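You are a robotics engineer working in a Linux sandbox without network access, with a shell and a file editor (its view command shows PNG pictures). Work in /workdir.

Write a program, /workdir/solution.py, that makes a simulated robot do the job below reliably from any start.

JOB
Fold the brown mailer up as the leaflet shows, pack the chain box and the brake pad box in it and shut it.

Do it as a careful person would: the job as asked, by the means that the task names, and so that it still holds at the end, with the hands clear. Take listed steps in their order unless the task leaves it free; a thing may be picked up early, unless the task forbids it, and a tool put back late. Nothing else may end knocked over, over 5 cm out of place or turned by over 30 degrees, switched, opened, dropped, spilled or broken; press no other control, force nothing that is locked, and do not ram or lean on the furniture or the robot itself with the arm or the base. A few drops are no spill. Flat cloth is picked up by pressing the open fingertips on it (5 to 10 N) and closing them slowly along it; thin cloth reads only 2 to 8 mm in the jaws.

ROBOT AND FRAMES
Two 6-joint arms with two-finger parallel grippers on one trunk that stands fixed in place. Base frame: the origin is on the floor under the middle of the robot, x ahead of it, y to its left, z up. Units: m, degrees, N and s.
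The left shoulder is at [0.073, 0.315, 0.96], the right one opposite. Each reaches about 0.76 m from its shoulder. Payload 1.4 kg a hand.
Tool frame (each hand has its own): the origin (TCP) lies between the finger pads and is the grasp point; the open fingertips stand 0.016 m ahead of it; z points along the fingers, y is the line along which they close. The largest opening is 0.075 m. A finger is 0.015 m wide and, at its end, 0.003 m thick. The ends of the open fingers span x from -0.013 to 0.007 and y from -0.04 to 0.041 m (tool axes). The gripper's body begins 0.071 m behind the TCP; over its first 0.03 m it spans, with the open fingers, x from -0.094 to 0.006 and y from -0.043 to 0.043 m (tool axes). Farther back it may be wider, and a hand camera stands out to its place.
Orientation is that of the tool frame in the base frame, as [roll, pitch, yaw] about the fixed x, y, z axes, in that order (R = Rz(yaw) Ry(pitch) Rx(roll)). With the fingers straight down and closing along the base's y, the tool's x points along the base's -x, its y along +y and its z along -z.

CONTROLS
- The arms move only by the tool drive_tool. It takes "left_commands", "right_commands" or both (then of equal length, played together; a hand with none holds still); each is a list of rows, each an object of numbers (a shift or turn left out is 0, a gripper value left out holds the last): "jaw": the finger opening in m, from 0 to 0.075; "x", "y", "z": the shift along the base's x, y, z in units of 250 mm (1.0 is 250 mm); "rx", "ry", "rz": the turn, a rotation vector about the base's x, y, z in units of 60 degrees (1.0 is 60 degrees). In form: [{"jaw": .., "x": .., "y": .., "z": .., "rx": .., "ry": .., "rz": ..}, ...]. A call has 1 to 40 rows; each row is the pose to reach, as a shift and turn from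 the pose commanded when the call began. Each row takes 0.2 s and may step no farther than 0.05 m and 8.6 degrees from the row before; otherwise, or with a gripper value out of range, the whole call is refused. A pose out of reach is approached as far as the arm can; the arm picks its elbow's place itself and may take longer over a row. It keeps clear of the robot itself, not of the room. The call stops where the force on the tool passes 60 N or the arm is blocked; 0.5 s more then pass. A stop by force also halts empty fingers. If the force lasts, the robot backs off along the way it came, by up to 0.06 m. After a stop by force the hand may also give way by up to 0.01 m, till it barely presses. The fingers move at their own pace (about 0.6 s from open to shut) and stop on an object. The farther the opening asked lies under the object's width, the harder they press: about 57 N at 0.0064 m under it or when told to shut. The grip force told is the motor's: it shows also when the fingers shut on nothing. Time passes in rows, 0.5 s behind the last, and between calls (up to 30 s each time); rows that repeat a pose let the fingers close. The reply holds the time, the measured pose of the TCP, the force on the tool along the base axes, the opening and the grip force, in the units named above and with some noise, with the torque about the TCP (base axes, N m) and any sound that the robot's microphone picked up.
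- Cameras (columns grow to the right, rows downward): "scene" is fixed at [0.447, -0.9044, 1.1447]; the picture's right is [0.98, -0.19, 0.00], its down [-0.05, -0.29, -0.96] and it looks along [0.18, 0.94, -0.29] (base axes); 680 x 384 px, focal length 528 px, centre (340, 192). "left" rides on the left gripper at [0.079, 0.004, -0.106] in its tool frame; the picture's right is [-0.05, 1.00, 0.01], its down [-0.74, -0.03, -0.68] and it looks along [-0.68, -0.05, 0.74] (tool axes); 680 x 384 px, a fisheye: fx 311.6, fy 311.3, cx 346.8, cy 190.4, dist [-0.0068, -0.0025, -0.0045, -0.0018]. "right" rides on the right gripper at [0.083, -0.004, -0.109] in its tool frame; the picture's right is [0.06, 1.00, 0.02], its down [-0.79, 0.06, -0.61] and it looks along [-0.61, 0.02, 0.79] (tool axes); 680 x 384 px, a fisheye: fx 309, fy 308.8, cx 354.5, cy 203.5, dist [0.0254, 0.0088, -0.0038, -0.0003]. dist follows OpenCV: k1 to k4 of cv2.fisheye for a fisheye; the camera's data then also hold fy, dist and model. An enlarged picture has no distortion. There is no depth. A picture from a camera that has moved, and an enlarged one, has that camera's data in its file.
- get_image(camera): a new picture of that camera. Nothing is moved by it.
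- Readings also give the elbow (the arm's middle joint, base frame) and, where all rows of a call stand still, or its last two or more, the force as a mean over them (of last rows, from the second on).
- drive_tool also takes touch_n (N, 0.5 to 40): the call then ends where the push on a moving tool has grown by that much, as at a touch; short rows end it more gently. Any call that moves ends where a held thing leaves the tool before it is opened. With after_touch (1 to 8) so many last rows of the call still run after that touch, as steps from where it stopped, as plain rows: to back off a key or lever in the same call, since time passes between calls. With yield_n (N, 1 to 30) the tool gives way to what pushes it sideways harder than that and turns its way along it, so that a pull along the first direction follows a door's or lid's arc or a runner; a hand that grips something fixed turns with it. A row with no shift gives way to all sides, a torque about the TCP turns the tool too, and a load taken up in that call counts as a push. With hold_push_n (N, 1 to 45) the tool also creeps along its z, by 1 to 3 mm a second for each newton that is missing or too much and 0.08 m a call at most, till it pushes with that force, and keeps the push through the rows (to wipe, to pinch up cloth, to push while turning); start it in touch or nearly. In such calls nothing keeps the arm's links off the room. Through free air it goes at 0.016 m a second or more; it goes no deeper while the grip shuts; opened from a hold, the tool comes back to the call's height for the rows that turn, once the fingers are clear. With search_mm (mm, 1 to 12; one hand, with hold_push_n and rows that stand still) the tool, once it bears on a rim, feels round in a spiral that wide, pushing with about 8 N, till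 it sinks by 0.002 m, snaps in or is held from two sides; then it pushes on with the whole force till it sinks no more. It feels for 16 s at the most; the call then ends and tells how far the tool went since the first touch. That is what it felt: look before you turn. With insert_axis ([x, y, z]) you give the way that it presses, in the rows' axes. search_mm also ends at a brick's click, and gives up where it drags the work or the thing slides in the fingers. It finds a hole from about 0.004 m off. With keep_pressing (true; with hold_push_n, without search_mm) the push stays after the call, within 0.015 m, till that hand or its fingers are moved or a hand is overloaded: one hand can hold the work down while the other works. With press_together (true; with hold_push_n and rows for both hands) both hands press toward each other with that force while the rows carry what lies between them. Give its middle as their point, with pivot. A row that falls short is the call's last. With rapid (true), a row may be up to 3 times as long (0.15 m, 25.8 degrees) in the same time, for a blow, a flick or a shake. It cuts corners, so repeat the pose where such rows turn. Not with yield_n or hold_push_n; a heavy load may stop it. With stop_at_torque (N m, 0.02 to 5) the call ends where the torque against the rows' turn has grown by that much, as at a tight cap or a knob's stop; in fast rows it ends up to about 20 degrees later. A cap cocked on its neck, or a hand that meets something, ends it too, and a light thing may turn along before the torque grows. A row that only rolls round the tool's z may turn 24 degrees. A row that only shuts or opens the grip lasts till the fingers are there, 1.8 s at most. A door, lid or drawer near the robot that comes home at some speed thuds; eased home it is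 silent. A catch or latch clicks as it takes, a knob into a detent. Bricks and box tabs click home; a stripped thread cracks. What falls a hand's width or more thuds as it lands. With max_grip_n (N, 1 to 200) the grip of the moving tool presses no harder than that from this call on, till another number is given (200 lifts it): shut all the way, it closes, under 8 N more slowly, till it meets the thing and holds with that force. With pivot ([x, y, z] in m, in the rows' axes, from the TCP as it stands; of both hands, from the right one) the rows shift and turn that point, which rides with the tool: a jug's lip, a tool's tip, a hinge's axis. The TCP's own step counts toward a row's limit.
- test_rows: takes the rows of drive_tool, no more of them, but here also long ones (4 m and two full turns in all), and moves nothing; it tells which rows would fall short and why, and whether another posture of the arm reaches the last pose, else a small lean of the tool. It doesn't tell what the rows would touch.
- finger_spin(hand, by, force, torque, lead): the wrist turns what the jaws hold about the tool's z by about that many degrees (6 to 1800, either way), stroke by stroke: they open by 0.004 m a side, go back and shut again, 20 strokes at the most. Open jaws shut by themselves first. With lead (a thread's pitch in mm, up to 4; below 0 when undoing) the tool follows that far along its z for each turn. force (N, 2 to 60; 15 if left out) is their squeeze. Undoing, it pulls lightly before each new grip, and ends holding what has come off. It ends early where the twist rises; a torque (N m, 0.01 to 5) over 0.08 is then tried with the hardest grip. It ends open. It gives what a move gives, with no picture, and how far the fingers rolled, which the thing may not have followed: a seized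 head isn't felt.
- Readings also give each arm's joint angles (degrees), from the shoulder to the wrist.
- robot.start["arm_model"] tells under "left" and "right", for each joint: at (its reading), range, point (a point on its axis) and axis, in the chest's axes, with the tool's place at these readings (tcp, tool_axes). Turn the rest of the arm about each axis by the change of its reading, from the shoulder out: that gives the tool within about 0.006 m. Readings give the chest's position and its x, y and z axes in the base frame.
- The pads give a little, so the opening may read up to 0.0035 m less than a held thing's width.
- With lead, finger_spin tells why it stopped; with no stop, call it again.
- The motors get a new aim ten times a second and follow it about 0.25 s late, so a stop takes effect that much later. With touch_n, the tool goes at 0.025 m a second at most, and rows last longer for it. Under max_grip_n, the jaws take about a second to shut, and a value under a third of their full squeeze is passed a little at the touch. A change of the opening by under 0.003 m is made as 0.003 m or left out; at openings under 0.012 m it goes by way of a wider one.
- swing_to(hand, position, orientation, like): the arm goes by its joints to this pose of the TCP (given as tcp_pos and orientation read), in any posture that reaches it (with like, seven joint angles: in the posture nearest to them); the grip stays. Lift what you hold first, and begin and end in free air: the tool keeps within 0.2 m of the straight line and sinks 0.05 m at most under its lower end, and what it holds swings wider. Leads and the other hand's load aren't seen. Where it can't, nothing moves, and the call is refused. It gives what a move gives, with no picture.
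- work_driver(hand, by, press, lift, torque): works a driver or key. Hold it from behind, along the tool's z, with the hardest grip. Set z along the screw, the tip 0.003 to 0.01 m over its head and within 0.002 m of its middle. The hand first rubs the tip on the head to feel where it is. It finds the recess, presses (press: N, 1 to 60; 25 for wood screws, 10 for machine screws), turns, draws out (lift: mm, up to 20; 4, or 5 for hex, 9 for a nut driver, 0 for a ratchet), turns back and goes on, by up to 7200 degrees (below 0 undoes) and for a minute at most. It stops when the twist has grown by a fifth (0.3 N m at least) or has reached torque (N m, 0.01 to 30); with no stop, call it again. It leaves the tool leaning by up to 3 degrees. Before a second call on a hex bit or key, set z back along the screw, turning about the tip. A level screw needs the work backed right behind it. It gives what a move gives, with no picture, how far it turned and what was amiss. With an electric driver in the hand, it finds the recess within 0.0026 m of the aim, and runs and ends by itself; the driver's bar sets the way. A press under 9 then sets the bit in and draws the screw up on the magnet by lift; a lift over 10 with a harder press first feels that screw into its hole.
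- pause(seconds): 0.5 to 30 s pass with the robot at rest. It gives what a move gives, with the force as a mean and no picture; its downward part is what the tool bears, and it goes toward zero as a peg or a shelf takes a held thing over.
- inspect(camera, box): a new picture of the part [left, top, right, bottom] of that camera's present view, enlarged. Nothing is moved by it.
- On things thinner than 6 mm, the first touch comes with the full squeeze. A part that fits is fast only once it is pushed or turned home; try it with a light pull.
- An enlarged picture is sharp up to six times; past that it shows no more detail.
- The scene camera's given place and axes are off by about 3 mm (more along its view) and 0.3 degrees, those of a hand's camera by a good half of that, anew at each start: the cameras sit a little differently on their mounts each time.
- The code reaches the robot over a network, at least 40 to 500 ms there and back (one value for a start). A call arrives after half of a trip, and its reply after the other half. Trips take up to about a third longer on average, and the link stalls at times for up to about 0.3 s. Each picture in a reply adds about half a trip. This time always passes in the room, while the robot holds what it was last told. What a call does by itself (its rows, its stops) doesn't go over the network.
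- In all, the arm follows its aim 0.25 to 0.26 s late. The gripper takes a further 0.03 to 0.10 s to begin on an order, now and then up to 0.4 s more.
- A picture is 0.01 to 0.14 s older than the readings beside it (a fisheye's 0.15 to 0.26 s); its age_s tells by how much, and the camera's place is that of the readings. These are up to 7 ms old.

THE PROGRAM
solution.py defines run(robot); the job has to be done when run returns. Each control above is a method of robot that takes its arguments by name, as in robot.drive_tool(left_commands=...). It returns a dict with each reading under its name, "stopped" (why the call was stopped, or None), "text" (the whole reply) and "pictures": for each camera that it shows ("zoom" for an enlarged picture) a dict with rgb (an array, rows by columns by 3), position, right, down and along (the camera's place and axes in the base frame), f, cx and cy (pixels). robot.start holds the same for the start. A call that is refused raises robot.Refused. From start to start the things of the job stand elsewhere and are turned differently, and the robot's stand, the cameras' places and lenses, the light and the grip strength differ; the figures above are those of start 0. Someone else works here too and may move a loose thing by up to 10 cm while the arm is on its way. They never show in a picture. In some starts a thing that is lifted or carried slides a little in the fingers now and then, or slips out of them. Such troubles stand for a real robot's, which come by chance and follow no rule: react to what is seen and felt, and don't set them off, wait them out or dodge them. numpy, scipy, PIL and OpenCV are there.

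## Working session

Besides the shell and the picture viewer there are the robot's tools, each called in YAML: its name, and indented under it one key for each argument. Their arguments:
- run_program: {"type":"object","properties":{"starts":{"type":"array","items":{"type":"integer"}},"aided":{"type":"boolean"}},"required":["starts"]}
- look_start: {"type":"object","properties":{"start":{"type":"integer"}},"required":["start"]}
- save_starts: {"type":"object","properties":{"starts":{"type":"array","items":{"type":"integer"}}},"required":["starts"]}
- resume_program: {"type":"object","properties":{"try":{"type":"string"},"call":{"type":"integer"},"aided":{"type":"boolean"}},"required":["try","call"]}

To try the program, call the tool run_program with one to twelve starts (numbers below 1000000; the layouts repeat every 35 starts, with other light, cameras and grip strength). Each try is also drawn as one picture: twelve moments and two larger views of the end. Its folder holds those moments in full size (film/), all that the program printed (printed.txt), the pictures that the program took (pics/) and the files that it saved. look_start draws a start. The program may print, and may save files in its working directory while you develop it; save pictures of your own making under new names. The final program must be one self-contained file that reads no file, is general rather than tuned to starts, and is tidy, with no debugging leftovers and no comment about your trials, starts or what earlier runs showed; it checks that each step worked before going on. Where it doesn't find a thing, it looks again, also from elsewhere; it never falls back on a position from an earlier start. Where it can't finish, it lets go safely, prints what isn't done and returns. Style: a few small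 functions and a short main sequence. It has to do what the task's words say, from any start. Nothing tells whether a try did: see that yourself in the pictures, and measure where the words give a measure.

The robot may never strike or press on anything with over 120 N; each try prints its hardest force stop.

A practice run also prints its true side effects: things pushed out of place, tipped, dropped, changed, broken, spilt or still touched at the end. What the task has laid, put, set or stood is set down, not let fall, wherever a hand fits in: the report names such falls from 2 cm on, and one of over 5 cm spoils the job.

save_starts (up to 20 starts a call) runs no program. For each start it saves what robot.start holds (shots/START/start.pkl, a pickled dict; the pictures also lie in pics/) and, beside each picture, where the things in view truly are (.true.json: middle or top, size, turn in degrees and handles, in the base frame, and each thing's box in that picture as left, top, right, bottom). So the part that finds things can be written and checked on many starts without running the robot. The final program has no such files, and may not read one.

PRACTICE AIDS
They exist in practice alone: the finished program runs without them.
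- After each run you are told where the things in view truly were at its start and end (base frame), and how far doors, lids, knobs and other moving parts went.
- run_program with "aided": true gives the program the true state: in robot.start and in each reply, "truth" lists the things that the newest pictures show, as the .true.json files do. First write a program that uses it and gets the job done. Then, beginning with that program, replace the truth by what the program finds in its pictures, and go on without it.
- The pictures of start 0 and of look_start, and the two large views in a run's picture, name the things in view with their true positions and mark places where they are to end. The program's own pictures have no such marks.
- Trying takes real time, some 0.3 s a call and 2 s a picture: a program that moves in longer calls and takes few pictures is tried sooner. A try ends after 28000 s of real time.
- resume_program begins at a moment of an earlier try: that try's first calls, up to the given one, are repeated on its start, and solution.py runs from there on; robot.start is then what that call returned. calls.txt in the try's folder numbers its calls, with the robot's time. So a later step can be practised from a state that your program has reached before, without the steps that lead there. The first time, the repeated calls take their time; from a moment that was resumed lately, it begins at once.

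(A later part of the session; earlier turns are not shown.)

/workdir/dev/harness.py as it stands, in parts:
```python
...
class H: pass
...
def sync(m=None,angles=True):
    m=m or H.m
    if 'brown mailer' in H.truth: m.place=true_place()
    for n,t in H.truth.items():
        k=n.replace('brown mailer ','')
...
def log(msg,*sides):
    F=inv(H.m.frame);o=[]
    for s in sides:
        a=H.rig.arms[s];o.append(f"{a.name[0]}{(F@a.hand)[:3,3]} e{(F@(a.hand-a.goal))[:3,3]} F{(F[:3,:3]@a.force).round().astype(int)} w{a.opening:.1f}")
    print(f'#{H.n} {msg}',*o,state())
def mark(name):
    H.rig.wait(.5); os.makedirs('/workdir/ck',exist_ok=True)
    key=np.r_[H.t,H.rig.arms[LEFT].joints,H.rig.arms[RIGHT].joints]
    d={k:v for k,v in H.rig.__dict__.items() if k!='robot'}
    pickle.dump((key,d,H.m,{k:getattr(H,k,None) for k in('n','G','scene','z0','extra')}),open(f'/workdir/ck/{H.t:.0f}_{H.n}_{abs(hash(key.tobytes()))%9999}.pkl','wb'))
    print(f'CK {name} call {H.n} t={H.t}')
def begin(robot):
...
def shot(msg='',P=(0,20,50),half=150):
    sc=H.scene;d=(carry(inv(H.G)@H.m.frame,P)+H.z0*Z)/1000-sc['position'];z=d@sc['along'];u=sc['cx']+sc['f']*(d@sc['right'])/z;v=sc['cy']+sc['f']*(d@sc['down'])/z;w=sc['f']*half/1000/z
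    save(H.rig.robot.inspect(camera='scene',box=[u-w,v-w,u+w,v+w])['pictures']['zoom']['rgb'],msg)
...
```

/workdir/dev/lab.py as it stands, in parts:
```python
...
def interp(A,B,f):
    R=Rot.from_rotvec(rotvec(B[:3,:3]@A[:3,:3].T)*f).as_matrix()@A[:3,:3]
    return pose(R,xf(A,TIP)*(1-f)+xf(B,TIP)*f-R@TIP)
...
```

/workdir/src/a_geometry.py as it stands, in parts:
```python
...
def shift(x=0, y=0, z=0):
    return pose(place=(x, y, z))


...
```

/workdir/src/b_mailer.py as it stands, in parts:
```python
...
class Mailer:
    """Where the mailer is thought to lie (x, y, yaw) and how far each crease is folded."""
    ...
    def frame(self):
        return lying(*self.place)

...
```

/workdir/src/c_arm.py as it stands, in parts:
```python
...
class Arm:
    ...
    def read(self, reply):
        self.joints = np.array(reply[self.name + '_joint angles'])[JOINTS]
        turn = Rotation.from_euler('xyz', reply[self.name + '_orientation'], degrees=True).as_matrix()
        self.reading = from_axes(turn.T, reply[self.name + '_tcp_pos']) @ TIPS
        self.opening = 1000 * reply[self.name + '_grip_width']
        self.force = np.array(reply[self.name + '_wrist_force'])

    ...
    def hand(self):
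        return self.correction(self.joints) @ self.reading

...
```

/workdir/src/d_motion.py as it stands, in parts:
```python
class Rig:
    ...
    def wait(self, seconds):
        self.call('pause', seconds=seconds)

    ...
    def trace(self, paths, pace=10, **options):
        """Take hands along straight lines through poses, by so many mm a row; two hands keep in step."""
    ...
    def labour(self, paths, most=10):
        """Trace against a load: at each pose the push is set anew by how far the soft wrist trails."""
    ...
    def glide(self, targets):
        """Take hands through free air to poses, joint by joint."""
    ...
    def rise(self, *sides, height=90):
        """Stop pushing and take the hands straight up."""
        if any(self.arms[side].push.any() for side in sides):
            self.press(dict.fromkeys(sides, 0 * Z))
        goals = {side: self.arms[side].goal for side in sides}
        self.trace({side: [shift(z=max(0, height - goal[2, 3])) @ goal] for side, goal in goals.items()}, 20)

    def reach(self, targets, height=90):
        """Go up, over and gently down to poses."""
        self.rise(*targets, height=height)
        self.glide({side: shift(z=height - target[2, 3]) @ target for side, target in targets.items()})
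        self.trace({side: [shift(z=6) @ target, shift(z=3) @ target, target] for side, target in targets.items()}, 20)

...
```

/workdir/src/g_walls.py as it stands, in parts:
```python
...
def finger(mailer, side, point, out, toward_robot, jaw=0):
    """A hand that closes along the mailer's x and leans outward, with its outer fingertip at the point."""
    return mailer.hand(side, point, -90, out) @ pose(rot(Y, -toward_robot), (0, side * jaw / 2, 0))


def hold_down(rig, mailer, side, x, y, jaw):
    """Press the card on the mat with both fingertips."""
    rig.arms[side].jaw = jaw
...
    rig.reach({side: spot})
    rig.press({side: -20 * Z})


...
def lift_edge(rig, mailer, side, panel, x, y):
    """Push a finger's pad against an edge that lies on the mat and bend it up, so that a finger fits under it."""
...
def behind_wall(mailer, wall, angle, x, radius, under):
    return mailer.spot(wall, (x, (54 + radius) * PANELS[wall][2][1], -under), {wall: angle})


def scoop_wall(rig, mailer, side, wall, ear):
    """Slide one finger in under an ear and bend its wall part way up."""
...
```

```bash
cd /workdir && cat src/g_walls.py dev/harness.py dev/chk.py dev/sheet.py dev/build.py solution.py
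```

```text
# ---------------------------------------------------------------- folding the tray

def finger(mailer, side, point, out, toward_robot, jaw=0):
    """A hand that closes along the mailer's x and leans outward, with its outer fingertip at the point."""
    return mailer.hand(side, point, -90, out) @ pose(rot(Y, -toward_robot), (0, side * jaw / 2, 0))


def hold_down(rig, mailer, side, x, y, jaw):
    """Press the card on the mat with both fingertips."""
    rig.arms[side].jaw = jaw
    spot = mailer.hand(side, (x, y, CARD + 0.5), 0, 35)
    rig.reach({side: spot})
    rig.press({side: -20 * Z})


def drag(rig, mailer, place):
    """Slide the blank toward a place with a fingertip of each hand on its floor."""
    move = np.r_[place[:2] - mailer.place[:2], wrap(place[2] - mailer.place[2])]
    paths = {}
    for side, arm in rig.arms.items():
        arm.jaw = 0
        paths[side] = [hand_at(np.r_[mailer.place[:2] + part * move[:2], CARD] + 75 * heading((part - 0.5) * move[2] - 90 * side),
                               -110 * side, 35, -110 * side) for part in np.linspace(0, 1, 6)]
    rig.reach({side: path[0] for side, path in paths.items()})
    rig.press({side: 3 * (path[-1] - path[0])[:3, 3] / max(15, norm(path[-1] - path[0])) - 7 * Z for side, path in paths.items()})
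    rig.trace(paths, 8)
    mailer.place = mailer.place + move
    log('dragged', LEFT, RIGHT)
    rig.rise(LEFT, RIGHT)


def lift_edge(rig, mailer, side, panel, x, y):
    """Push a finger's pad against an edge that lies on the mat and bend it up, so that a finger fits under it."""
    def edge(angle, gap=0):
        return finger(mailer, side, mailer.spot(panel[RIGHT], (x + gap, y, -0.5), {panel[RIGHT]: angle}), 10, 14, 40)

    rig.arms[side].jaw = 40
    rig.reach({side: edge(0, 4)})
    rig.trace({side: [edge(0)]}, 1.5)
    rig.press({side: mailer.frame[:3, :3] @ (-6 * side, 0, -2)})
    rig.trace({side: [edge(angle) for angle in range(10, 51, 10)]}, 2)
    rig.trace({side: [edge(40), edge(30)]}, 4)
    rig.press({side: 0 * Z})
    rig.trace({side: [edge(25, 15)]})


def behind_wall(mailer, wall, angle, x, radius, under):
    return mailer.spot(wall, (x, (54 + radius) * PANELS[wall][2][1], -under), {wall: angle})


def scoop_wall(rig, mailer, side, wall, ear):
    """Slide one finger in under an ear and bend its wall part way up."""
    way, slant = PANELS[wall][2][1], 25 if wall == BACK else 0
    lift_edge(rig, mailer, side, ear, 139.4, 80 * way)
    rig.arms[side].jaw = 60
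    path = [finger(mailer, side, (x, y * way, z), 64, slant, 60) for x, y, z in ((165, 88, 30), (145, 88, 5), (100, 100, 5))]
    rig.trace({side: path})
    arc = [finger(mailer, side, behind_wall(mailer, wall, angle, x, 50, under), 66, slant, 60)
           for angle, x, under in ((8, 88, 0), (14, 76, 5), (24, 70, 9), (36, 70, 12), (48, 70, 14), (55, 70, 15))]
    rig.labour({side: arc})
    shot(wall)
    rig.press({side: 0 * Z})
    rig.trace({side: arc[3:1:-1] + path[:1]})


def raise_back(rig, mailer, side, radius, first, last):
    arc = [finger(mailer, side, behind_wall(mailer, BACK, angle, 65, radius, np.interp(angle, (45, 90, 140), (16, 11, 5))),
                  np.interp(angle, (25, 50), (56, 70)), np.interp(angle, (25, 60), (20, 8))) for angle in range(first, last + 1, 12)]
    outside = shift(*mailer.frame[:3, 0] * 90 * side + 10 * Z) @ arc[0]
    rig.arms[side].jaw = 0
    rig.trace({side: [outside, arc[0]]})
    rig.labour({side: arc + arc[-1:]})
    shot()
    rig.wait(20 if last > 120 else 1)
    rig.press({side: 0 * Z})
    rig.trace({side: arc[::-1] + [outside]})
    log('rel')


def crease_front(rig, mailer, side):
    arc = [mailer.hand(side, behind_wall(mailer, FRONT, angle, 40, np.interp(angle, (20, 80), (56, 50)), np.interp(angle, (20, 80), (12, 3))), 0, 30, -20) for angle in range(25, 146, 12)]
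    rig.reach({side: mailer.hand(side, (40, -130, 5), 0, 30, -20)})
    rig.labour({side: arc + arc[-1:] * 2})
    shot()
    rig.wait(20)
    rig.press({side: 0 * Z})
    rig.trace({side: arc[:2:-1]})
    log('rel')


import sys,pickle,time,glob,os,copy
sys.path.insert(0,'/workdir/dev');import build;build.load(globals())
np.set_printoptions(precision=1,suppress=True,linewidth=220)
SHORT=lambda n:''.join(w[0] for w in n.replace('brown mailer ','').split())
class H: pass
class Proxy:
    def __init__(s,robot): s._r=robot; s.start=robot.start; s.Refused=robot.Refused; H.n=0; H.last=robot.start; H.truth={}; H.shots=0;s.note(robot.start)
    def note(s,r):
        if 'time_s' in r: H.t=r['time_s']
        H.truth={t['name']:t for t in r.get('truth',[])}
    def __getattr__(s,name):
        f=getattr(s._r,name)
        def g(**kw):
            r=f(**kw); H.n+=1; H.last=r; s.note(r)
            if name in('drive_tool','pause','swing_to'):
                extra=[l for l in r['text'].split('\n') if not l.startswith(('left_','right_','chest','time_s','left joints','right joints')) and l.strip()]
                if extra: print(f'  >>#{H.n}',' | '.join(extra)[:260])
            return r
        return g
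_look=Rig.look
def look(self,side):
    v=_look(self,side)
    m=getattr(H,'m',None)
    pickle.dump(dict(pic=v.picture,camera=v.camera,reading=v.reading,side=side,truth=H.truth,G=getattr(H,'G',None),place=m and m.place,angles=m and dict(m.angles),hands={k:(a.hand,a.opening,a.joints) for k,a in self.arms.items()},tag=getattr(H,'tag','')),open(f'v{H.n:04d}.pkl','wb'))
    v.n=H.n
    return v
Rig.look=look
def tpose(t): return lying(*1000*np.array(t['centre'][:2]),t['yaw'])
def flat(T): return np.r_[T[:2,3],bearing(T[:,0])]
def true_place(name='brown mailer'):
    return flat(H.G@tpose(H.truth[name]))
def sync(m=None,angles=True):
    m=m or H.m
    if 'brown mailer' in H.truth: m.place=true_place()
    for n,t in H.truth.items():
        k=n.replace('brown mailer ','')
        if angles and k in m.angles and 'now' in t: m.angles[k]=t['now']
def state():
    out=''
    if 'brown mailer' in H.truth: out=f"M{flat(inv(H.m.frame)@lying(*true_place()))}"+(f" tilt{H.truth['brown mailer']['tilt']}" if H.truth['brown mailer'].get('tilt') else '')
    return out+' '+' '.join(f"{SHORT(n)}={t['now']:.0f}" for n,t in sorted(H.truth.items()) if abs(t.get('now',0))>.5)
def log(msg,*sides):
    F=inv(H.m.frame);o=[]
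    for s in sides:
        a=H.rig.arms[s];o.append(f"{a.name[0]}{(F@a.hand)[:3,3]} e{(F@(a.hand-a.goal))[:3,3]} F{(F[:3,:3]@a.force).round().astype(int)} w{a.opening:.1f}")
    print(f'#{H.n} {msg}',*o,state())
def mark(name):
    H.rig.wait(.5); os.makedirs('/workdir/ck',exist_ok=True)
    key=np.r_[H.t,H.rig.arms[LEFT].joints,H.rig.arms[RIGHT].joints]
    d={k:v for k,v in H.rig.__dict__.items() if k!='robot'}
    pickle.dump((key,d,H.m,{k:getattr(H,k,None) for k in('n','G','scene','z0','extra')}),open(f'/workdir/ck/{H.t:.0f}_{H.n}_{abs(hash(key.tobytes()))%9999}.pkl','wb'))
    print(f'CK {name} call {H.n} t={H.t}')
def begin(robot):
    p=Proxy(robot)
    if robot.start['time_s']>1:
        rig=Rig.__new__(Rig);rig.robot=p;H.rig=rig
        key=np.r_[H.t,np.array(robot.start['left_joint angles'])[JOINTS],np.array(robot.start['right_joint angles'])[JOINTS]]
        C=[pickle.load(open(f,'rb')) for f in glob.glob('/workdir/ck/*.pkl') if abs(float(os.path.basename(f).split('_')[0])-H.t)<20]
        k,d,H.m,h=min(C,key=lambda c:norm(c[0]-key));print('resume mismatch',norm(k-key).round(2))
        rig.__dict__.update(d)
        for a,b in h.items(): setattr(H,a,b)
        for a in rig.arms.values():
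            if not hasattr(a,'push'): a.push=a.load=np.zeros(3)
        return rig,H.m
    rig=H.rig=Rig(p);H.scene={k:v for k,v in robot.start['pictures']['scene'].items() if k!='rgb'};H.m=None
    m,sights=survey(rig);H.m=m;H.sights=sights;H.G=np.eye(4);H.z0=740
    if 'brown mailer' in H.truth: H.G=m.frame@inv(tpose(H.truth['brown mailer']));H.z0=1000*H.truth['brown mailer']['foot_top_z'][0]
    E=np.array([(m.frame@c@inv(v.arm.mount)-v.placed(v.arm.errors)@inv(v.arm.mount))[:3,3] for v,c,w in sights])
    print('survey',len(sights),m.place,'res',E.std(0).round(2).tolist(),'G',flat(H.G),'cpu',round(time.process_time()))
    return rig,m
def save(im,msg=''):
    im=np.ascontiguousarray(im[...,::-1]).astype('uint8'); cv2.putText(im,f'{H.shots} {msg}',(5,20),0,.6,(0,255,255),2); cv2.imwrite(f's{H.shots:03d}.png',im); H.shots+=1
def shot(msg='',P=(0,20,50),half=150):
    sc=H.scene;d=(carry(inv(H.G)@H.m.frame,P)+H.z0*Z)/1000-sc['position'];z=d@sc['along'];u=sc['cx']+sc['f']*(d@sc['right'])/z;v=sc['cy']+sc['f']*(d@sc['down'])/z;w=sc['f']*half/1000/z
    save(H.rig.robot.inspect(camera='scene',box=[u-w,v-w,u+w,v+w])['pictures']['zoom']['rgb'],msg)
def peek(side,msg=''): save(H.rig.look(side).picture['rgb'],msg)
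import re
def row_to(side,T):
    arm=H.rig.arms[side];q,mg=arm.solve(T,arm.aim);tcp=arm.chain(q)[0]@inv(TIPS);b=arm.order@inv(TIPS)
    return dict(zip(('x','y','z','rx','ry','rz','jaw'),map(float,(*(tcp-b)[:3,3]/250,*untwist(tcp@inv(b))[3:]/60,min(arm.jaw,75)/1000))))
def probe(side,T):
    t=H.rig.robot.test_rows(**{H.rig.arms[side].name+'_commands':[row_to(side,T)]})['text']
    k=re.search(r'short by ([\d.]+) m',t)
    return (1000*float(k.group(1)) if k else 0),t
from off import *
np.set_printoptions(precision=0)
SHORT=lambda n:''.join(w[0] for w in n.split()) if n!='floor' else 'fl'
s0=pickle.load(open('/workdir/shots/0/start.pkl','rb'));ARMS={k:Arm(s0,k) for k in (LEFT,RIGHT)}
def box(P,lo,hi):
    d=np.maximum(np.stack(lo,-1)-P,P-np.stack(hi,-1));return norm(np.maximum(d,0),axis=-1)+np.minimum(d.max(-1),0)
def hand_sdf(P,jaw):
    """P in tip frame; returns dict part->distance"""
    x,y,h=P[:,0],abs(P[:,1]),-P[:,2];Q=np.c_[x,y,h];o=np.ones(len(P))
    t=np.interp(h,[0,28,66,80],[2.5,6.7,21,21]);x0=np.interp(h,[0,62,75],[-5.5,-56,-89]);x1=np.interp(h,[0,80],[5.5,11])
    D={'fing':box(Q,[x0,o*jaw/2,0*o],[x1,jaw/2+t,80*o]),'body':box(Q,[-95.5,-50,80],[5,43,115])}
    d=np.c_[np.hypot(x+45.5,y)-31,abs(h-170)-55];D['wrist']=norm(np.maximum(d,0),axis=1)+np.minimum(d.max(1),0)
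    D['cam']=np.minimum(box(Q,[-20,-9,128],[85,6,140]),norm(Q-(88,0,132),axis=1)-24)
    return D
_g=np.stack(np.meshgrid(np.arange(-230,231,3.),np.arange(-120,280,3.)),-1).reshape(-1,2)
PTS={}
for n,p in PANELS.items():
    e=np.vstack([a+r*np.linspace(0,1,40)[:,None] for a,r,_ in zip(*sides_of(p[3]))]);q=np.vstack([_g[outside(p[3],_g)<0],e]);PTS[n]=np.c_[q,np.full(len(q),1.5)]
def hand_pts(jaw): return np.array([(x,y*sg,-h) for sg in(1,-1) for x,y,h in[(11,jaw/2+21,66),(-56,jaw/2+21,62),(-89,jaw/2+21,75),(-95,43,80),(5,43,80),(88,20,132),(110,0,132),(88,0,110),(-45,31,220),(-76,0,220)]])
def check(m,side,T,ch={},jaw=0,label='',thr=10):
    q,mg=ARMS[side].solve(T);F=m.folds(ch);o=[]
    for n,P in PTS.items():
        Q=carry(inv(T)@m.frame@F[n],P);D=hand_sdf(Q,jaw);k=min(D,key=lambda k:D[k].min());d=D[k].min()-1.5
        if d<thr: o.append(f'{SHORT(n)}:{k}{d:.0f}'+(f'@{-Q[D[k].argmin(),2]:.0f}' if k=='fing' else ''))
    low=carry(T,hand_pts(jaw));pts=ARMS[side].chain(q)[1]
    print(f'{label:8s} m{mg:4.0f} q{q} low{low[:,2].min():4.0f} j4z{pts[3,2]-740:4.0f} x{low[:,0].min():4.0f}',*o)
import sys,glob,cv2,numpy as np,os
d=sys.argv[1] if len(sys.argv)>1 and sys.argv[1]!='-' else sorted(glob.glob('/workdir/runs/*'))[-1]
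fs=sorted(glob.glob(d+'/s[0-9]*.png'))
if len(sys.argv)>2: fs=[fs[i] for i in eval('np.r_['+sys.argv[2]+']') if i<len(fs)]
ims=[cv2.imread(f) for f in fs]
c=2 if len(ims)<=4 else 3
if len(ims)>6: ims=[cv2.resize(i,None,fx=.75,fy=.75,interpolation=cv2.INTER_AREA) for i in ims]
if len(ims)>12: c=4
while len(ims)%c: ims.append(ims[0]*0)
cv2.imwrite('/tmp/s.png',np.vstack([np.hstack(ims[i:i+c]) for i in range(0,len(ims),c)])); print(d,len(fs))
import glob
def source(): return ''.join(open(f).read() for f in sorted(glob.glob('/workdir/src/*.py')))
def load(g):
    for f in sorted(glob.glob('/workdir/src/*.py')): exec(compile(open(f).read(),f,'exec'),g)
import sys;sys.path.insert(0,'/workdir/dev')
from harness import *
def run(robot):
    rig,m=begin(robot);L,R=rig.arms[LEFT],rig.arms[RIGHT];rig.talk=1
    hold_down(rig,m,LEFT,10,0,70)
    sync(angles=False);scoop_wall(rig,m,RIGHT,FRONT,FRONT_EAR);log('done')
    if H.truth['brown mailer front wall']['now']<12: return
    hold_down(rig,m,LEFT,30,45,70)
    sync(angles=False);crease_front(rig,m,RIGHT)
    rig.rise(RIGHT);rig.glide({RIGHT:finger(m,RIGHT,(170,50,90),10,14)})
    hold_down(rig,m,LEFT,10,-8,50)
    mark('front')
    sync(angles=False);scoop_wall(rig,m,RIGHT,BACK,BACK_EAR);log('done')
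    if H.truth['brown mailer back wall']['now']<12: return
    sync(angles=False);raise_back(rig,m,RIGHT,55,25,100)
    hold_down(rig,m,LEFT,170,0,75)
    sync(angles=False);raise_back(rig,m,RIGHT,120,42,150)
    rig.rise(LEFT,RIGHT);log('end');shot()
    mark('walls')
```

```bash
cd /workdir && cat src/e_vision.py src/f_survey.py; cat dev/off.py; ls runs/031_start1 runs/031_start1/film; cat runs/031_start1/printed.txt | cut -c1-200
```

```text
# ---------------------------------------------------------------- pictures

def sample(image, pixels):
    flat = pixels.reshape(-1, pixels.shape[-2], 2).astype(np.float32)
    return cv2.remap(image, flat, None, cv2.INTER_LINEAR).reshape(pixels.shape[:-1] + image.shape[2:])


def blurred(image, sigma):
    return cv2.GaussianBlur(image.astype(np.float32), (0, 0), sigma)


class View:
    """A picture of a hand's camera, with the places that show the mat and that may show card."""

    def __init__(self, picture, arm):
        self.picture, self.arm, self.joints, self.reading = picture, arm, arm.joints, arm.reading
        self.camera = self.placed(arm.errors)
        self.rgb = blurred(picture['rgb'], 0.6)
        red, green, blue = cv2.split(blurred(picture['rgb'], 1.5) + 10)
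        self.blueness = np.log(blue / green)
        plain = (green > 60) & (self.blueness < 0.05)
        self.mat_tint = arm.mat_tint or np.percentile(np.log(red / green)[plain], 4)
        self.redness = np.log(red / green) - self.mat_tint
        self.mat = blurred(plain & (self.redness < 0.16), 1)
        self.card = blurred((red > 80) & (self.redness > 0.23), 1)

    def placed(self, errors):
        return self.arm.correction(self.joints, errors) @ self.reading @ pose(rot(errors[10:13])) @ self.arm.mount

    def pixels(self, points, camera=None):
        camera, picture = self.camera if camera is None else camera, self.picture
        rays = (points - camera[:3, 3]) @ camera[:3, :3]
        across = np.hypot(rays[..., 0], rays[..., 1]) + 1e-9
        angle = np.arctan2(across, rays[..., 2])
        radius = np.where(angle < 1.15, angle * np.polyval([*picture['dist'][::-1], 1], angle ** 2), 9)
        focal, centre = (picture['f'], picture['fy']), (picture['cx'] - 0.5, picture['cy'] - 0.5)
        return rays[..., :2] * (radius / across)[..., None] * focal + centre

    def across(self, points, normals, camera=None):
        """The pixels of points on level edges and the edges' outward normals in the picture."""
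        pixels = self.pixels(points, camera)
        along = self.pixels(points + np.cross(Z, normals), camera) - pixels
        return pixels, along[:, ::-1] * (-1, 1) / (norm(along, axis=1)[:, None] + 1e-9)


CELL = 4
GRID = np.stack(np.meshgrid(np.arange(0, 900, CELL), np.arange(-700, 700, CELL), 0, indexing='ij'), -1)[:, :, 0]
BLANK_EDGE, BLANK_NORMALS = (np.vstack(part) for part in zip(*EDGES.values()))


def search_blank(view):
    """Roughly where the flat blank lies, by its outline against the mat."""
    pixels = view.pixels(GRID)
    mat, card = sample(view.mat, pixels), sample(view.card, pixels)
    best = (-np.inf, None)
    for yaw in range(0, 360, 5):
        shape = np.zeros((161, 161), np.float32)
        for *_, outline in PANELS.values():
            cv2.fillConvexPoly(shape, np.int32(80.5 + (outline @ rot(Z, yaw)[:2, :2].T)[:, ::-1] / CELL), 1)
        ring = cv2.dilate(shape, np.ones((17, 17))) - shape
        score = cv2.matchTemplate(card - 2 * mat, shape, cv2.TM_CCORR) + 3 * cv2.matchTemplate(mat, ring, cv2.TM_CCORR)
        _, top, _, (column, row) = cv2.minMaxLoc(score)
        best = max(best, (top, (*GRID[row + 80, column + 80, :2], wrap(yaw))))
    return np.array(best[1], float)


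def peak(profiles):
    """The height and the fractional index of each row's highest value."""
    index = np.clip(profiles.argmax(1), 1, profiles.shape[1] - 2)
    before, top, after = (profiles[np.arange(len(index)), index + k] for k in (-1, 0, 1))
    return top, index + np.clip((before - after) / (2 * (before - 2 * top + after) - 1e-6), -1, 1)


def sight_blank(view, camera, doubt):
    """The camera's pose in the flat blank's frame and its weight, from a guess off by up to doubt degrees."""
    edge, normals = BLANK_EDGE + CARD * Z, BLANK_NORMALS

    def contrast(trial):
        inner, outer = (view.pixels(edge[::3] + gap * normals[::3], trial) for gap in (-7, 7))
        return sample(view.card, inner) @ sample(view.mat, outer)

    turns = np.arange(-doubt, doubt + 0.1)
    camera = max((camera @ pose(rot((a, b, c))) for a in turns for b in turns for c in turns[::2]), key=contrast)
    near_mat, red = cv2.dilate(view.mat, np.ones((5, 5))), view.rgb[..., 0].copy()
    for reach in (16, 12, 8, 5, 3, 2, 2):
        pixels, out = view.across(edge, normals, camera)
        line = pixels[:, None] + np.arange(-reach - 1, reach + 1.1, 0.5)[:, None] * out[:, None]
        likely = sample(view.card, line - 3 * out[:, None]) * sample(near_mat, line + 3 * out[:, None]) > 0.3
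        shades = sample(red, line)
        drop, index = peak((shades[:, :-2] - shades[:, 2:]) * likely[:, 1:-1])
        seen = (drop > 10) & (pixels > 3).all(1) & (pixels < np.subtract(red.shape[::-1], 4)).all(1)
        found = pixels + (index / 2 - reach - 0.4)[:, None] * out
        for _ in range(3):
            miss, slope = jacobian(lambda move: ((view.pixels(edge[seen], camera @ twist(move)) - found[seen])
                                                 * out[seen]).sum(1), np.zeros(6))
            weighted = slope.T / (1 + (5 * miss / reach) ** 2)
            weight = weighted @ slope + 0.02 * np.eye(6)
            camera = camera @ twist(-np.linalg.solve(weight, weighted @ miss))
    if (abs(miss) < 1).sum() < max(100, 0.8 * seen.sum()):
        return None
    return camera, np.linalg.cholesky(inv(0.5 * inv(weight) + np.diag([0.1] * 3 + [0.004] * 3))).T


def align_camera(arm, views):
    """Correct the camera's place on the hand by where it shows the open fingertips."""
    tips, found = np.array([(4.2, -39.2, -1), (4.2, 39.2, -1)]), []
    mean, steps = np.mean([view.rgb[..., 1] for view in views], 0), np.arange(-10, 10, 0.125)
    for guess in views[0].pixels(tips, arm.mount):
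        patch = guess + np.stack(np.meshgrid(steps, steps + 3), -1)
        shades = sample(mean, patch)
        found.append(patch[2 * shades < np.median(shades[:40]) + np.percentile(shades, 2)][:400].mean(0))
    miss, slope = jacobian(lambda move: (views[0].pixels(tips, arm.mount @ shift(*move)) - found).ravel(), np.zeros(3))
    move = -np.linalg.lstsq(slope, miss, rcond=None)[0]
    if norm(move) < 9:
        arm.mount = arm.mount @ shift(*move)


def calibrate(arms, place, sights):
    """Fit both arms' errors and the blank's place to the cameras' poses as seen against the blank."""
    size = len(USUAL_ERRORS)
    usual, spread = np.r_[place, USUAL_ERRORS, USUAL_ERRORS], np.r_[[100] * 3, ERROR_SPREAD, ERROR_SPREAD]
    values = np.r_[place, arms[LEFT].errors, arms[RIGHT].errors]
    for _ in range(2):
        normal, pull = np.diag(spread ** -2.0), (usual - values) / spread ** 2
        for view, camera, weight in sights:
            own = np.r_[:3, 3 + size * (view.arm.side == RIGHT) + np.arange(size)]
            miss, slope = jacobian(lambda v: weight @ untwist(inv(lying(*v[:3]) @ camera) @ view.placed(v[3:])),
                                   values[own])
            normal[np.ix_(own, own)] += slope.T @ slope
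            pull[own] -= slope.T @ miss
        values = values + np.linalg.solve(normal, pull)
    place, arms[LEFT].errors, arms[RIGHT].errors = np.split(values, [3, 3 + size])
    return place


def viewpoint(arm, attitude, target, distance):
    """The hand's pose, turned as given, from which its camera sees the target just above the fingers."""
    return shift(*(target - carry(attitude @ arm.mount, (0, -0.3 * distance, distance)))) @ attitude


def survey_poses(arm, mailer, count=9):
    """Poses from which the blank is in view, as different from each other as the arm allows."""
    random, found = np.random.default_rng(0), []
    middle = carry(mailer.frame, (0, 50, 0))
    home = bearing(arm.points[0] - middle)
    for _ in range(400):
        roll, lean, tilt, distance = random.uniform((-100, -10, -45, 260), (100, 55, 45, 400))
        attitude = pose(rot(heading(home), tilt)) @ hand_at((0, 0, 0), home + roll, lean, home)
        target = viewpoint(arm, attitude, middle, distance)
        parts = carry(target, [(0, 0, 0), (100, 0, -130), (-45, 0, -190)])
        if parts[:, 2].min() > 110 and parts[:, 0].min() > 230 and parts[:, 0].max() < mailer.place[0] + 180:
            joints, margin = arm.solve(target)
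            if margin > 6 and joints[2] > 75 and (arm.side * parts[:, 1]).max() < 190:
                found.append((joints * (3, 2, 1, 1.5, 1.5, 0.7), target))
    chosen = found[:1]
    while 0 < len(chosen) < count:
        chosen.append(max(found, key=lambda new: min(norm(new[0] - old[0]) for old in chosen)))
    return [target for joints, target in sorted(chosen, key=lambda entry: entry[0][5])]


def spot_blank(rig, side):
    """Look for the flat blank from one place after another."""
    arm = rig.arms[side]
    for y, turn in ((80, 0), (200, 40), (-20, 0), (120, 80)):
        rig.glide({side: hand_at((400, -y * side, 260), 180 + turn * side, 20, 180 + turn * side)})
        view = rig.look(side)
        place = search_blank(view)
        sight = sight_blank(view, inv(lying(*place)) @ view.camera, 4)
        if sight:
            arm.mat_tint = view.mat_tint
            return place, (view, *sight)
    raise Trouble('the flat mailer is not to be seen')


def survey(rig):
    """Find the flat blank and, with it as the pattern, each arm's errors."""
    sights = []
    for side, arm in rig.arms.items():
        rig.park(-side)
        guess, sight = spot_blank(rig, side)
        place = calibrate(rig.arms, place if sights else guess, sights + [sight])
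        sights.append(sight)
        for number, target in enumerate(survey_poses(arm, Mailer(place))):
            rig.glide({side: target})
            view = rig.look(side)
            sight = sight_blank(view, inv(lying(*place)) @ view.camera, 6 if number < 3 else 2)
            if sight:
                sights.append((view, *sight))
                place = calibrate(rig.arms, place, sights)
        align_camera(arm, [view for view, *_ in sights if view.arm is arm])
    place = calibrate(rig.arms, place, sights)
    return Mailer(place), sights


import sys,pickle,time,glob,os;sys.path.insert(0,'/workdir/dev');import build;build.load(globals())
np.set_printoptions(precision=2,suppress=True,linewidth=220)
def load_views(run,arms=None,pat='v*'):
    st=int(run.split('start')[1])
    if arms is None:
        s=pickle.load(open(f'/workdir/shots/{st%35}/start.pkl','rb'));arms={k:Arm(s,k) for k in (LEFT,RIGHT)}
    V=[]
    for f in sorted(glob.glob(f'/workdir/runs/{run}/{pat}.pkl')):
        d=pickle.load(open(f,'rb'));a=arms[d['side']];p=d['pic'];a.joints=d['hands'][d['side']][2]
        a.reading=d.get('reading',from_axes([p['right'],p['down'],p['along']],p['position'])@inv(a.mount))
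        v=View(p,a);v.d=d;v.n=int(os.path.basename(f)[1:5]);V.append(v)
    return arms,V
def sheet(ims,c=2,k=1,f='/tmp/s.png'):
    ims=[np.ascontiguousarray(i).astype('uint8') for i in ims]
    while len(ims)%c: ims.append(ims[0]*0)
    im=np.vstack([np.hstack(ims[i:i+c]) for i in range(0,len(ims),c)])[...,::-1]
    cv2.imwrite(f,cv2.resize(im,None,fx=k,fy=k,interpolation=cv2.INTER_AREA))
def dots(im,u,col=(255,0,0),r=1):
    im=np.ascontiguousarray(im).copy()
    for p in u:
        if abs(p).max()<3000: cv2.circle(im,tuple(np.round(p).astype(int).tolist()),r,col,-1)
    return im
runs/031_start1:
calls.txt
film
film.png
pics
printed.txt
s000.png
s001.png
s002.png
s003.png
s004.png
s005.png
solution.py

runs/031_start1/film:
00_93s.png
01_105s.png
02_118s.png
03_126s.png
04_142s.png
05_160s.png
06_201s.png
07_224s.png
08_249s.png
09_263s.png
10_294s.png
11_330s.png
resume mismatch 0.0
#81 p1.1 r[  78.6 -102.9   29.5] e[ 2.8  0.9 -4.9] F[2 1 0] w60.1 M[-1.  0. -0.] fw=2 rfe=27
#82 p2.6 r[  67.6 -104.    29.6] e[ 3.8  0.1 -5.1] F[12 -1  3] w60.1 M[-3.  -0.9 -0. ] fw=6 rfe=30
#83 p5.0 r[  63.1 -104.9   30.8] e[ 5.3 -0.9 -8.8] F[11 -1 -5] w60.5 M[-4.1 -1.9 -1. ] fw=7 rfe=33
#84 p7.6 r[  61.8 -104.2   39.6] e[ 4.  -1.8 -7.8] F[  7   1 -10] w60.8 M[-5.1 -1.8 -1. ] fw=19 rfe=42
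#85 p10.0 r[  61.3 -100.4   48.9] e[ 3.5 -1.4 -6.8] F[  4  -1 -11] w60.8 M[-6.1 -2.8 -2. ] fw=34 rfe=47
#86 p10.0 r[ 60.  -96.8  56. ] e[ 2.2 -0.5 -4.4] F[  6  -2 -12] w60.8 M[-6.1 -2.8 -2. ] fw=46 rfe=50
#89 done M[-6.1 -2.8 -2. ] fw=21 rfe=25
#98 p0.2 r[  40.8 -110.1   12.8] e[ 0.8 -0.3 -0.6] F[ 0 -2  0] w60.1 M[-0.  0. -0.] fw=15 rfe=24
#99 p0.2 r[  39.5 -103.3   25. ] e[-0.5  0.7 -0.4] F[-1  0 -2] w60.1 M[-0.  0. -0.] fw=15 rfe=24
#100 p0.5 r[ 39.  -95.5  34.6] e[-1.   0.2 -0.9] F[ 1 -2  0] w60.1 M[-0.  0. -0.] fw=15 rfe=24
#101 p0.7 r[ 38.6 -85.1  42.8] e[-1.5  0.5 -0.5] F[ 1 -2  0] w60.1 M[-0.  0. -0.] fw=15 rfe=24
#102 p0.7 r[ 41.3 -73.5  48.9] e[1.2 0.7 0.5] F[ 1 -3  1] w60.1 M[-0.  0. -0.] fw=15 rfe=24
#103 p0.8 r[ 40.  -63.5  50.7] e[-0.  -0.6 -0.2] F[ 1 -2  1] w60.1 M[-0.  0. -0.] fw=15 rfe=24
#104 p0.8 r[ 39.6 -52.2  52.7] e[-0.4  0.3  1.1] F[ 1 -3  0] w60.1 M[-0.  0. -0.] fw=15 rfe=24
#105 p0.8 r[ 40.5 -43.6  50.3] e[ 0.4 -1.6  0.1] F[ 1 -1  1] w60.1 M[-0.  0. -0.] fw=15 rfe=24
#106 p0.9 r[ 39.4 -31.2  47.4] e[-0.6  1.   0.7] F[ 0 -2  1] w60.1 M[-0.  0. -0.] fw=15 rfe=24
#107 p0.9 r[ 41.6 -24.1  41.1] e[ 1.5 -0.8 -0. ] F[ 1 -1  1] w60.1 M[-0.  0. -0.] fw=15 rfe=24
#108 p0.8 r[ 40.  -15.8  35.2] e[-0.  -0.1  1.3] F[ 0 -2  1] w60.1 M[-0.  0. -0.] fw=15 rfe=24
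#109 p0.7 r[ 40.3 -15.7  34.8] e[ 0.3 -0.   0.9] F[0 0 0] w60.1 M[-0.  0. -0.] fw=15 rfe=24
#110 p0.7 r[ 40.3 -15.7  34.8] e[ 0.3 -0.   0.9] F[1 0 1] w60.1 M[-0.  0. -0.] fw=15 rfe=24
#114 rel M[-0.  0. -0.] fw=15 rfe=24
CK front call 122 t=209.2
#133 p1.2 r[ 79.5 102.1  29.7] e[ 3.7 -1.6 -4.6] F[4 0 2] w60.1 M[-1.  0. -0.] bw=1 fw=15 rbe=26
#134 p2.9 r[ 70.  106.5  30.2] e[ 6.2  2.4 -4.5] F[ 8 -4  2] w60.5 M[-3.   1.1  1. ] bw=4 fw=15 rbe=28
#135 p5.1 r[ 63.2 108.7  33.5] e[ 5.4  4.8 -6.1] F[ 6  3 -5] w60.5 M[-5.   2.1  2. ] bw=7 fw=15 rbe=32
#136 p7.4 r[ 62.  107.   41.9] e[ 4.2  4.7 -5.5] F[  5   2 -10] w60.8 M[-6.   2.1  2. ] bw=17 fw=15 rbe=36
#137 p9.7 r[ 59.9 103.   51.5] e[ 2.1  4.  -4.2] F[ 7  3 -9] w60.8 M[-7.   2.1  3. ] bw=31 fw=15 rbe=39
#138 p10.0 r[56.6 96.9 60. ] e[-1.2  0.8 -0.4] F[ 8  1 -6] w60.8 M[-9.   2.2  3. ] bw=44 fw=15 rbe=40
#141 done M[-9.   2.2  3. ] bw=17 fw=15 rbe=22 rfe=24
#143 p1.0 r[ 65.8 116.2  10. ] e[0.8 5.1 1.2] F[ 0 -2  2] w0.0 M[-1.1 -0.9 -0. ] bw=6 fw=15 rbe=21 rfe=24
#144 p0.6 r[ 63.3 105.3  20.2] e[-1.7 -3.1 -0.4] F[ 0 -1 -1] w0.0 M[-1.1 -0.9 -0. ] bw=9 fw=15 rbe=21 rfe=24
#145 p0.5 r[ 64.2 101.   32. ] e[-0.8 -1.9  0.2] F[-1 -4  2] w0.0 M[-1.1 -0.9 -0. ] bw=9 fw=15 rbe=21 rfe=24
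#146 p0.6 r[64.1 93.5 40.2] e[-0.9 -0.8 -1.7] F[ 0 -1 -1] w0.0 M[-1.1 -0.9 -0. ] bw=9 fw=15 rbe=21 rfe=24
#147 p0.7 r[65.4 84.5 49. ] e[ 0.4  0.7 -0.8] F[-1  5 -2] w0.0 M[-1.1 -0.9 -0. ] bw=9 fw=15 rbe=21
#148 p0.8 r[65.1 71.4 54.2] e[ 0.1 -0.3 -0.9] F[ 0  4 -3] w0.0 M[-1.1 -0.9 -0. ] bw=9 fw=15 rbe=21
#149 p0.9 r[65.3 57.4 57.4] e[ 0.3 -1.5 -0.1] F[ 1  2 -1] w0.0 M[-1.1 -0.9 -0. ] bw=9 fw=15 rbe=21
#150 p1.1 r[65.3 57.3 57.3] e[ 0.3 -1.6 -0.2] F[ 0  2 -1] w0.0 M[-1.1 -0.9 -0. ] bw=9 fw=15 rbe=21
#154 rel M[-1.1 -0.9 -0. ] bw=9 fw=15 rbe=16 rfe=24
#161 p0.3 r[ 64.6 153.8  68. ] e[-0.4 -1.  -0.8] F[ 0  3 -2] w0.0 M[-0.  0. -0.] bw=10 rbe=16
#162 p0.4 r[ 64.4 139.2  87.8] e[-0.6  1.4 -1. ] F[-1  3 -2] w0.0 M[-0.  0. -0.] bw=10 rbe=16
#163 p0.6 r[ 64.8 115.3 104.7] e[-0.2 -1.3 -0.2] F[-2 -4  2] w0.0 M[-0.  0. -0.] bw=10 rbe=16
#164 p0.7 r[ 64.9  92.7 115.8] e[-0.1  0.3 -0.2] F[1 3 0] w0.0 M[-0.  0. -0.] bw=10 rbe=16
#165 p0.8 r[ 65.6  67.5 121.5] e[ 0.6  1.1 -0. ] F[ 1  3 -1] w0.0 M[-0.  0. -0.] bw=10 rbe=16
#166 p0.6 r[ 64.3  40.5 123.3] e[-0.7  0.7  2.1] F[ 1  4 -2] w0.0 M[-0.  0. -0.] bw=10 rbe=16 rfe=24
#167 p0.7 r[ 64.3  14.1 115.7] e[-0.7  0.1  0.6] F[ 1  2 -1] w0.0 M[-0.  0. -0.] bw=10 fw=15 rbe=16 rfe=24
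#168 p1.0 r[ 64.4  -9.3 103.3] e[-0.6  0.6 -0.1] F[1 1 0] w0.0 M[-0.  0. -0.] bw=10 fw=15 rbe=16 rfe=24
#169 p1.1 r[ 65.2 -29.8  88.5] e[0.2 0.9 1.8] F[1 0 1] w0.0 M[-0.  0. -0.] bw=10 fw=15 rbe=16 rfe=24
#170 p1.0 r[ 65.4 -48.2  67.9] e[ 0.4 -1.5  0.8] F[1 0 2] w0.0 M[-0.  0. -0.] bw=10 fw=15 rbe=16 rfe=24
#171 p1.0 r[ 65.7 -47.5  67.5] e[ 0.7 -0.8  0.4] F[-1  0  1] w0.0 M[-0.  0. -0.] bw=10 fw=15 rbe=16 rfe=24
#175 rel M[-0.  0. -0.] rbe=16
#177 end M[ 2.2  2.9 -0. ] tilt10 bw=10 rbe=16
CK walls call 179 t=330.2
```

View /workdir/start0/pics/000_scene.png

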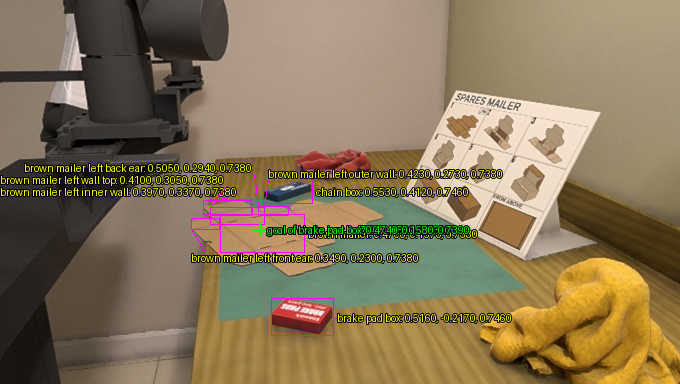

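```bash
cd /workdir && ls runs; for r in runs/*; do n=$(grep -c -E "=1[34][0-9]" $r/printed.txt 2>/dev/null); [ "$n" != "0" ] && echo $r $n; done
```

```text
003_start11
004_start11
005_start33
006_start1
006_start13
006_start24
006_start27
007_start1
008_start1
009_start1
010_start1
011_start1
012_start1
013_start11
013_start24
013_start30
013_start4
014_start11
015_start11
016_start1
017_start1
018_start1
019_start1
020_start1
021_start1
022_start1
023_start1
024_start1
025_start1
026_start1
027_start1
028_start1
029_start1
030_start1
031_start1
runs/011_start1 1
runs/012_start1 5
```

```bash
cd /workdir && cat runs/012_start1/solution.py | head -40; cut -c1-170 runs/012_start1/printed.txt | head -60
```

```text
import sys;sys.path.insert(0,'/workdir/dev')
from lab import *
def run(robot):
    b=Lab(robot,1);L,R=b.L,b.R
    R.by([40,0,15]);R.by([0,0,0.1],jaw=0);b.shot([120,0,45],100);b.pause(1);b.log('free')
    L.go(tip([-66,0,20],O(-90)),tip([-88,0,10],O(-90,20,180)),tip([-88,0,-10],O(-90,20,180)),v=.01)
    t=lambda x,z,lean=58:tip([x,0,z],O(-90,lean,0))
    x0=b.mpose[0,3]*1000+93.3
    def at(a,r=50,lean=None):
        c,s=np.cos(np.radians(a)),np.sin(np.radians(a))
        return t(x0+r*c+4*s,r*s-4*c-1.5,lean or np.clip(180-a,25,62))
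    R.go(at(25,110,62))
    for a,hold in ((100,0),(165,0),(165,20),(182,0),(182,0),(182,20)):
        R.go(at(50,90),at(70,70),*[at(x) for x in np.linspace(90,a,8)],v=.01)
        if hold:b.pause(hold)
        b.log(f'{a}',R)
        if a>120 and hold: b.shot([70,0,45],100)
        R.go(*[at(x) for x in np.linspace(a,90,8)],at(70,70),at(50,90),at(25,110),v=.01);b.log(f'rel')
        b.pause(5);b.log('later')
    b.pause(30);b.log('later')
    b.pause(30);b.log('later')
    b.shot([70,0,45],100)
#4 123.8 free M[-16.9   0.9  -0. ] yaw 1 tilt 0 riw=-2 row=38 rwt=-8
#7 131.6 100 r [73.8  0.1 48.7] e[2.1 0.1 0.3] F[1.6 0.3 1. ] w0.0 M[-6.9  0.5 -0. ] yaw 1 tilt 0 riw=-1 row=106 rwt=-6
#8 136.2 rel M[-5.9  0.4 -0. ] yaw 1 tilt 0 riw=-1 row=56 rwt=-6
#9 141.9 later M[-5.9  0.4 -0. ] yaw 1 tilt 0 riw=-1 row=56 rwt=-6
#10 146.9 165 r [42.1 -5.4 27.7] e[13.  -5.4 12.4] F[16.7  2.  29.7] w0.0 M[-5.9  0.4 -0. ] yaw 1 tilt 0 riw=-1 row=143 rwt=-6
#11 152.3 rel M[-5.9  0.4 -0. ] yaw 1 tilt 0 riw=-1 row=76 rwt=-6
#12 157.9 later M[-5.9  0.4 -0. ] yaw 1 tilt 0 riw=-1 row=76 rwt=-6
#14 183.7 165 r [40.9 -3.9 28.7] e[11.8 -3.9 13.4] F[17.3 -0.9 27.9] w0.0 M[-5.9  0.4 -0. ] yaw 1 tilt 0 riw=-1 row=143 rwt=-6
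#16 189.2 rel M[-5.9  0.4 -0. ] yaw 1 tilt 0 riw=-1 row=84 rwt=-6
#17 194.9 later M[-5.9  0.4 -0. ] yaw 1 tilt 0 riw=-1 row=84 rwt=-6
#18 200.8 182 r [ 41.  -10.4  19.1] e[ 14.8 -10.4  18.4] F[21.6  1.4 42.3] w0.0 M[-5.9  0.4 -0. ] yaw 1 tilt 0 riw=-1 row=146 rwt=-6
#19 206.9 rel M[-5.9  0.4 -0. ] yaw 1 tilt 0 riw=-1 row=86 rwt=-6
#20 212.5 later M[-5.9  0.4 -0. ] yaw 1 tilt 0 riw=-1 row=86 rwt=-6
#21 218.4 182 r [42.7 -9.8 20.7] e[16.4 -9.8 19.9] F[22.4  1.4 43.9] w0.0 M[-5.9  0.4 -0. ] yaw 1 tilt 0 riw=-1 row=143 rwt=-6
#22 224.5 rel M[-5.9  0.4 -0. ] yaw 1 tilt 0 riw=-1 row=86 rwt=-6
#23 230.2 later M[-5.9  0.4 -0. ] yaw 1 tilt 0 riw=-1 row=86 rwt=-6
#25 256.7 182 r [ 42.  -10.6  20.8] e[ 15.7 -10.6  20. ] F[24.   0.6 44.3] w0.0 M[-5.9  0.4 -0. ] yaw 1 tilt 0 riw=-1 row=143 rwt=-6
#27 263.0 rel M[-5.9  0.4 -0. ] yaw 1 tilt 0 riw=-1 row=86 rwt=-6
#28 268.6 later M[-5.9  0.4 -0. ] yaw 1 tilt 0 riw=-1 row=86 rwt=-6
#29 299.3 later M[-5.9  0.4 -0. ] yaw 1 tilt 0 riw=-1 row=86 rwt=-6
#30 329.9 later M[-4.9  0.4 -0. ] yaw 1 tilt 0 riw=-1 row=86 rwt=-6
```

```bash
cd /workdir && python - <<'E'
import re
s=open('src/g_walls.py').read()
a=s.index('def scoop_wall')
s=s[:a]+'''def scoop_wall(rig, mailer, side, wall, ear):
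    """Slide one finger in under an ear and bend its wall part way up."""
    way, slant = PANELS[wall][2][1], 25 if wall == BACK else 0
    lift_edge(rig, mailer, side, ear, 139.4, 80 * way)
    rig.arms[side].jaw = 72
    path = [finger(mailer, side, (x, y * way, z), 64, slant, 72) for x, y, z in ((165, 88, 30), (145, 88, 5), (100, 100, 5))]
    rig.trace({side: path})
    def at(angle, x, under):
        point = behind_wall(mailer, wall, angle, x, 50, under)
        return finger(mailer, side, point, np.interp(angle, (20, 60), (66, 76)), np.interp(angle, (20, 60), (slant, 10 if wall == BACK else 20)), 72)
    arc = [at(*row) for row in ((8, 88, 0), (14, 76, 5), (24, 70, 9), (36, 70, 11), (48, 70, 12), (58, 70, 12), (68, 70, 12), (68, 70, 12))]
    rig.labour({side: arc}, 14)
    shot(wall)
    rig.arms[side].push = 0 * Z
    rig.trace({side: [at(48, 70, 12), at(24, 70, 12)]}, 5)
    log('low', side)
    rig.trace({side: [at(24, 160, 12)]})


def raise_back(rig, mailer, side, radius, first, last):
    arc = [finger(mailer, side, behind_wall(mailer, BACK, angle, 65, radius, np.interp(angle, (45, 90, 140), (16, 11, 5))),
                  np.interp(angle, (25, 50), (56, 70)), np.interp(angle, (25, 60), (20, 8))) for angle in range(first, last + 1, 12)]
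    outside = shift(*mailer.frame[:3, 0] * 90 * side) @ arc[0]
    rig.arms[side].jaw = 0
    rig.trace({side: [outside, arc[0]]})
    rig.labour({side: arc + arc[-1:]}, 16)
    shot()
    rig.wait(20 if last > 120 else 1)
    rig.arms[side].push = 0 * Z
    rig.trace({side: arc[::-1] + [outside]})
    log('rel')


def crease_front(rig, mailer, side):
    rig.arms[side].jaw = 60
    arc = [mailer.hand(side, behind_wall(mailer, FRONT, angle, 40, radius, under), 0, 30, -70) @ shift(y=-30 * side)
           for angle, radius, under in [(3, 75, 0), (6, 55, 0)] + [(angle, 50, np.interp(angle, (20, 80), (12, 3))) for angle in range(25, 146, 12)]]
    rig.reach({side: arc[0]})
    rig.labour({side: arc + arc[-1:] * 2}, 16)
    shot()
    rig.wait(20)
    rig.arms[side].push = 0 * Z
    rig.trace({side: arc[:3:-1]})
    log('rel')


'''
s=s.replace('-20 * Z','-28 * Z')
open('src/g_walls.py','w').write(s)
E
cd dev && cat > t.py <<'E'
from chk import *
m=Mailer((396,-25,-88))
T=m.hand(RIGHT,(40,-120,5),0,30,-70)@shift(y=-30)
print((inv(m.frame)@T)[:3,3])
E
python t.py
```

```text
[ 41. -94.  19.]
```

```bash
cd /workdir && cat > solution.py <<'E'
import sys;sys.path.insert(0,'/workdir/dev')
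from harness import *
def run(robot):
    rig,m=begin(robot);L,R=rig.arms[LEFT],rig.arms[RIGHT];rig.talk=1
    hold_down(rig,m,LEFT,10,0,70)
    sync(angles=False);scoop_wall(rig,m,RIGHT,FRONT,FRONT_EAR);log('done')
    if H.truth['brown mailer front wall']['now']<12: return
    hold_down(rig,m,LEFT,50,10,70)
    mark('scooped')
    sync(angles=False);crease_front(rig,m,RIGHT)
    rig.rise(RIGHT);rig.glide({RIGHT:finger(m,RIGHT,(170,50,90),10,14)})
    hold_down(rig,m,LEFT,10,-8,50)
    mark('front')
E
```

```text
(no output)
```

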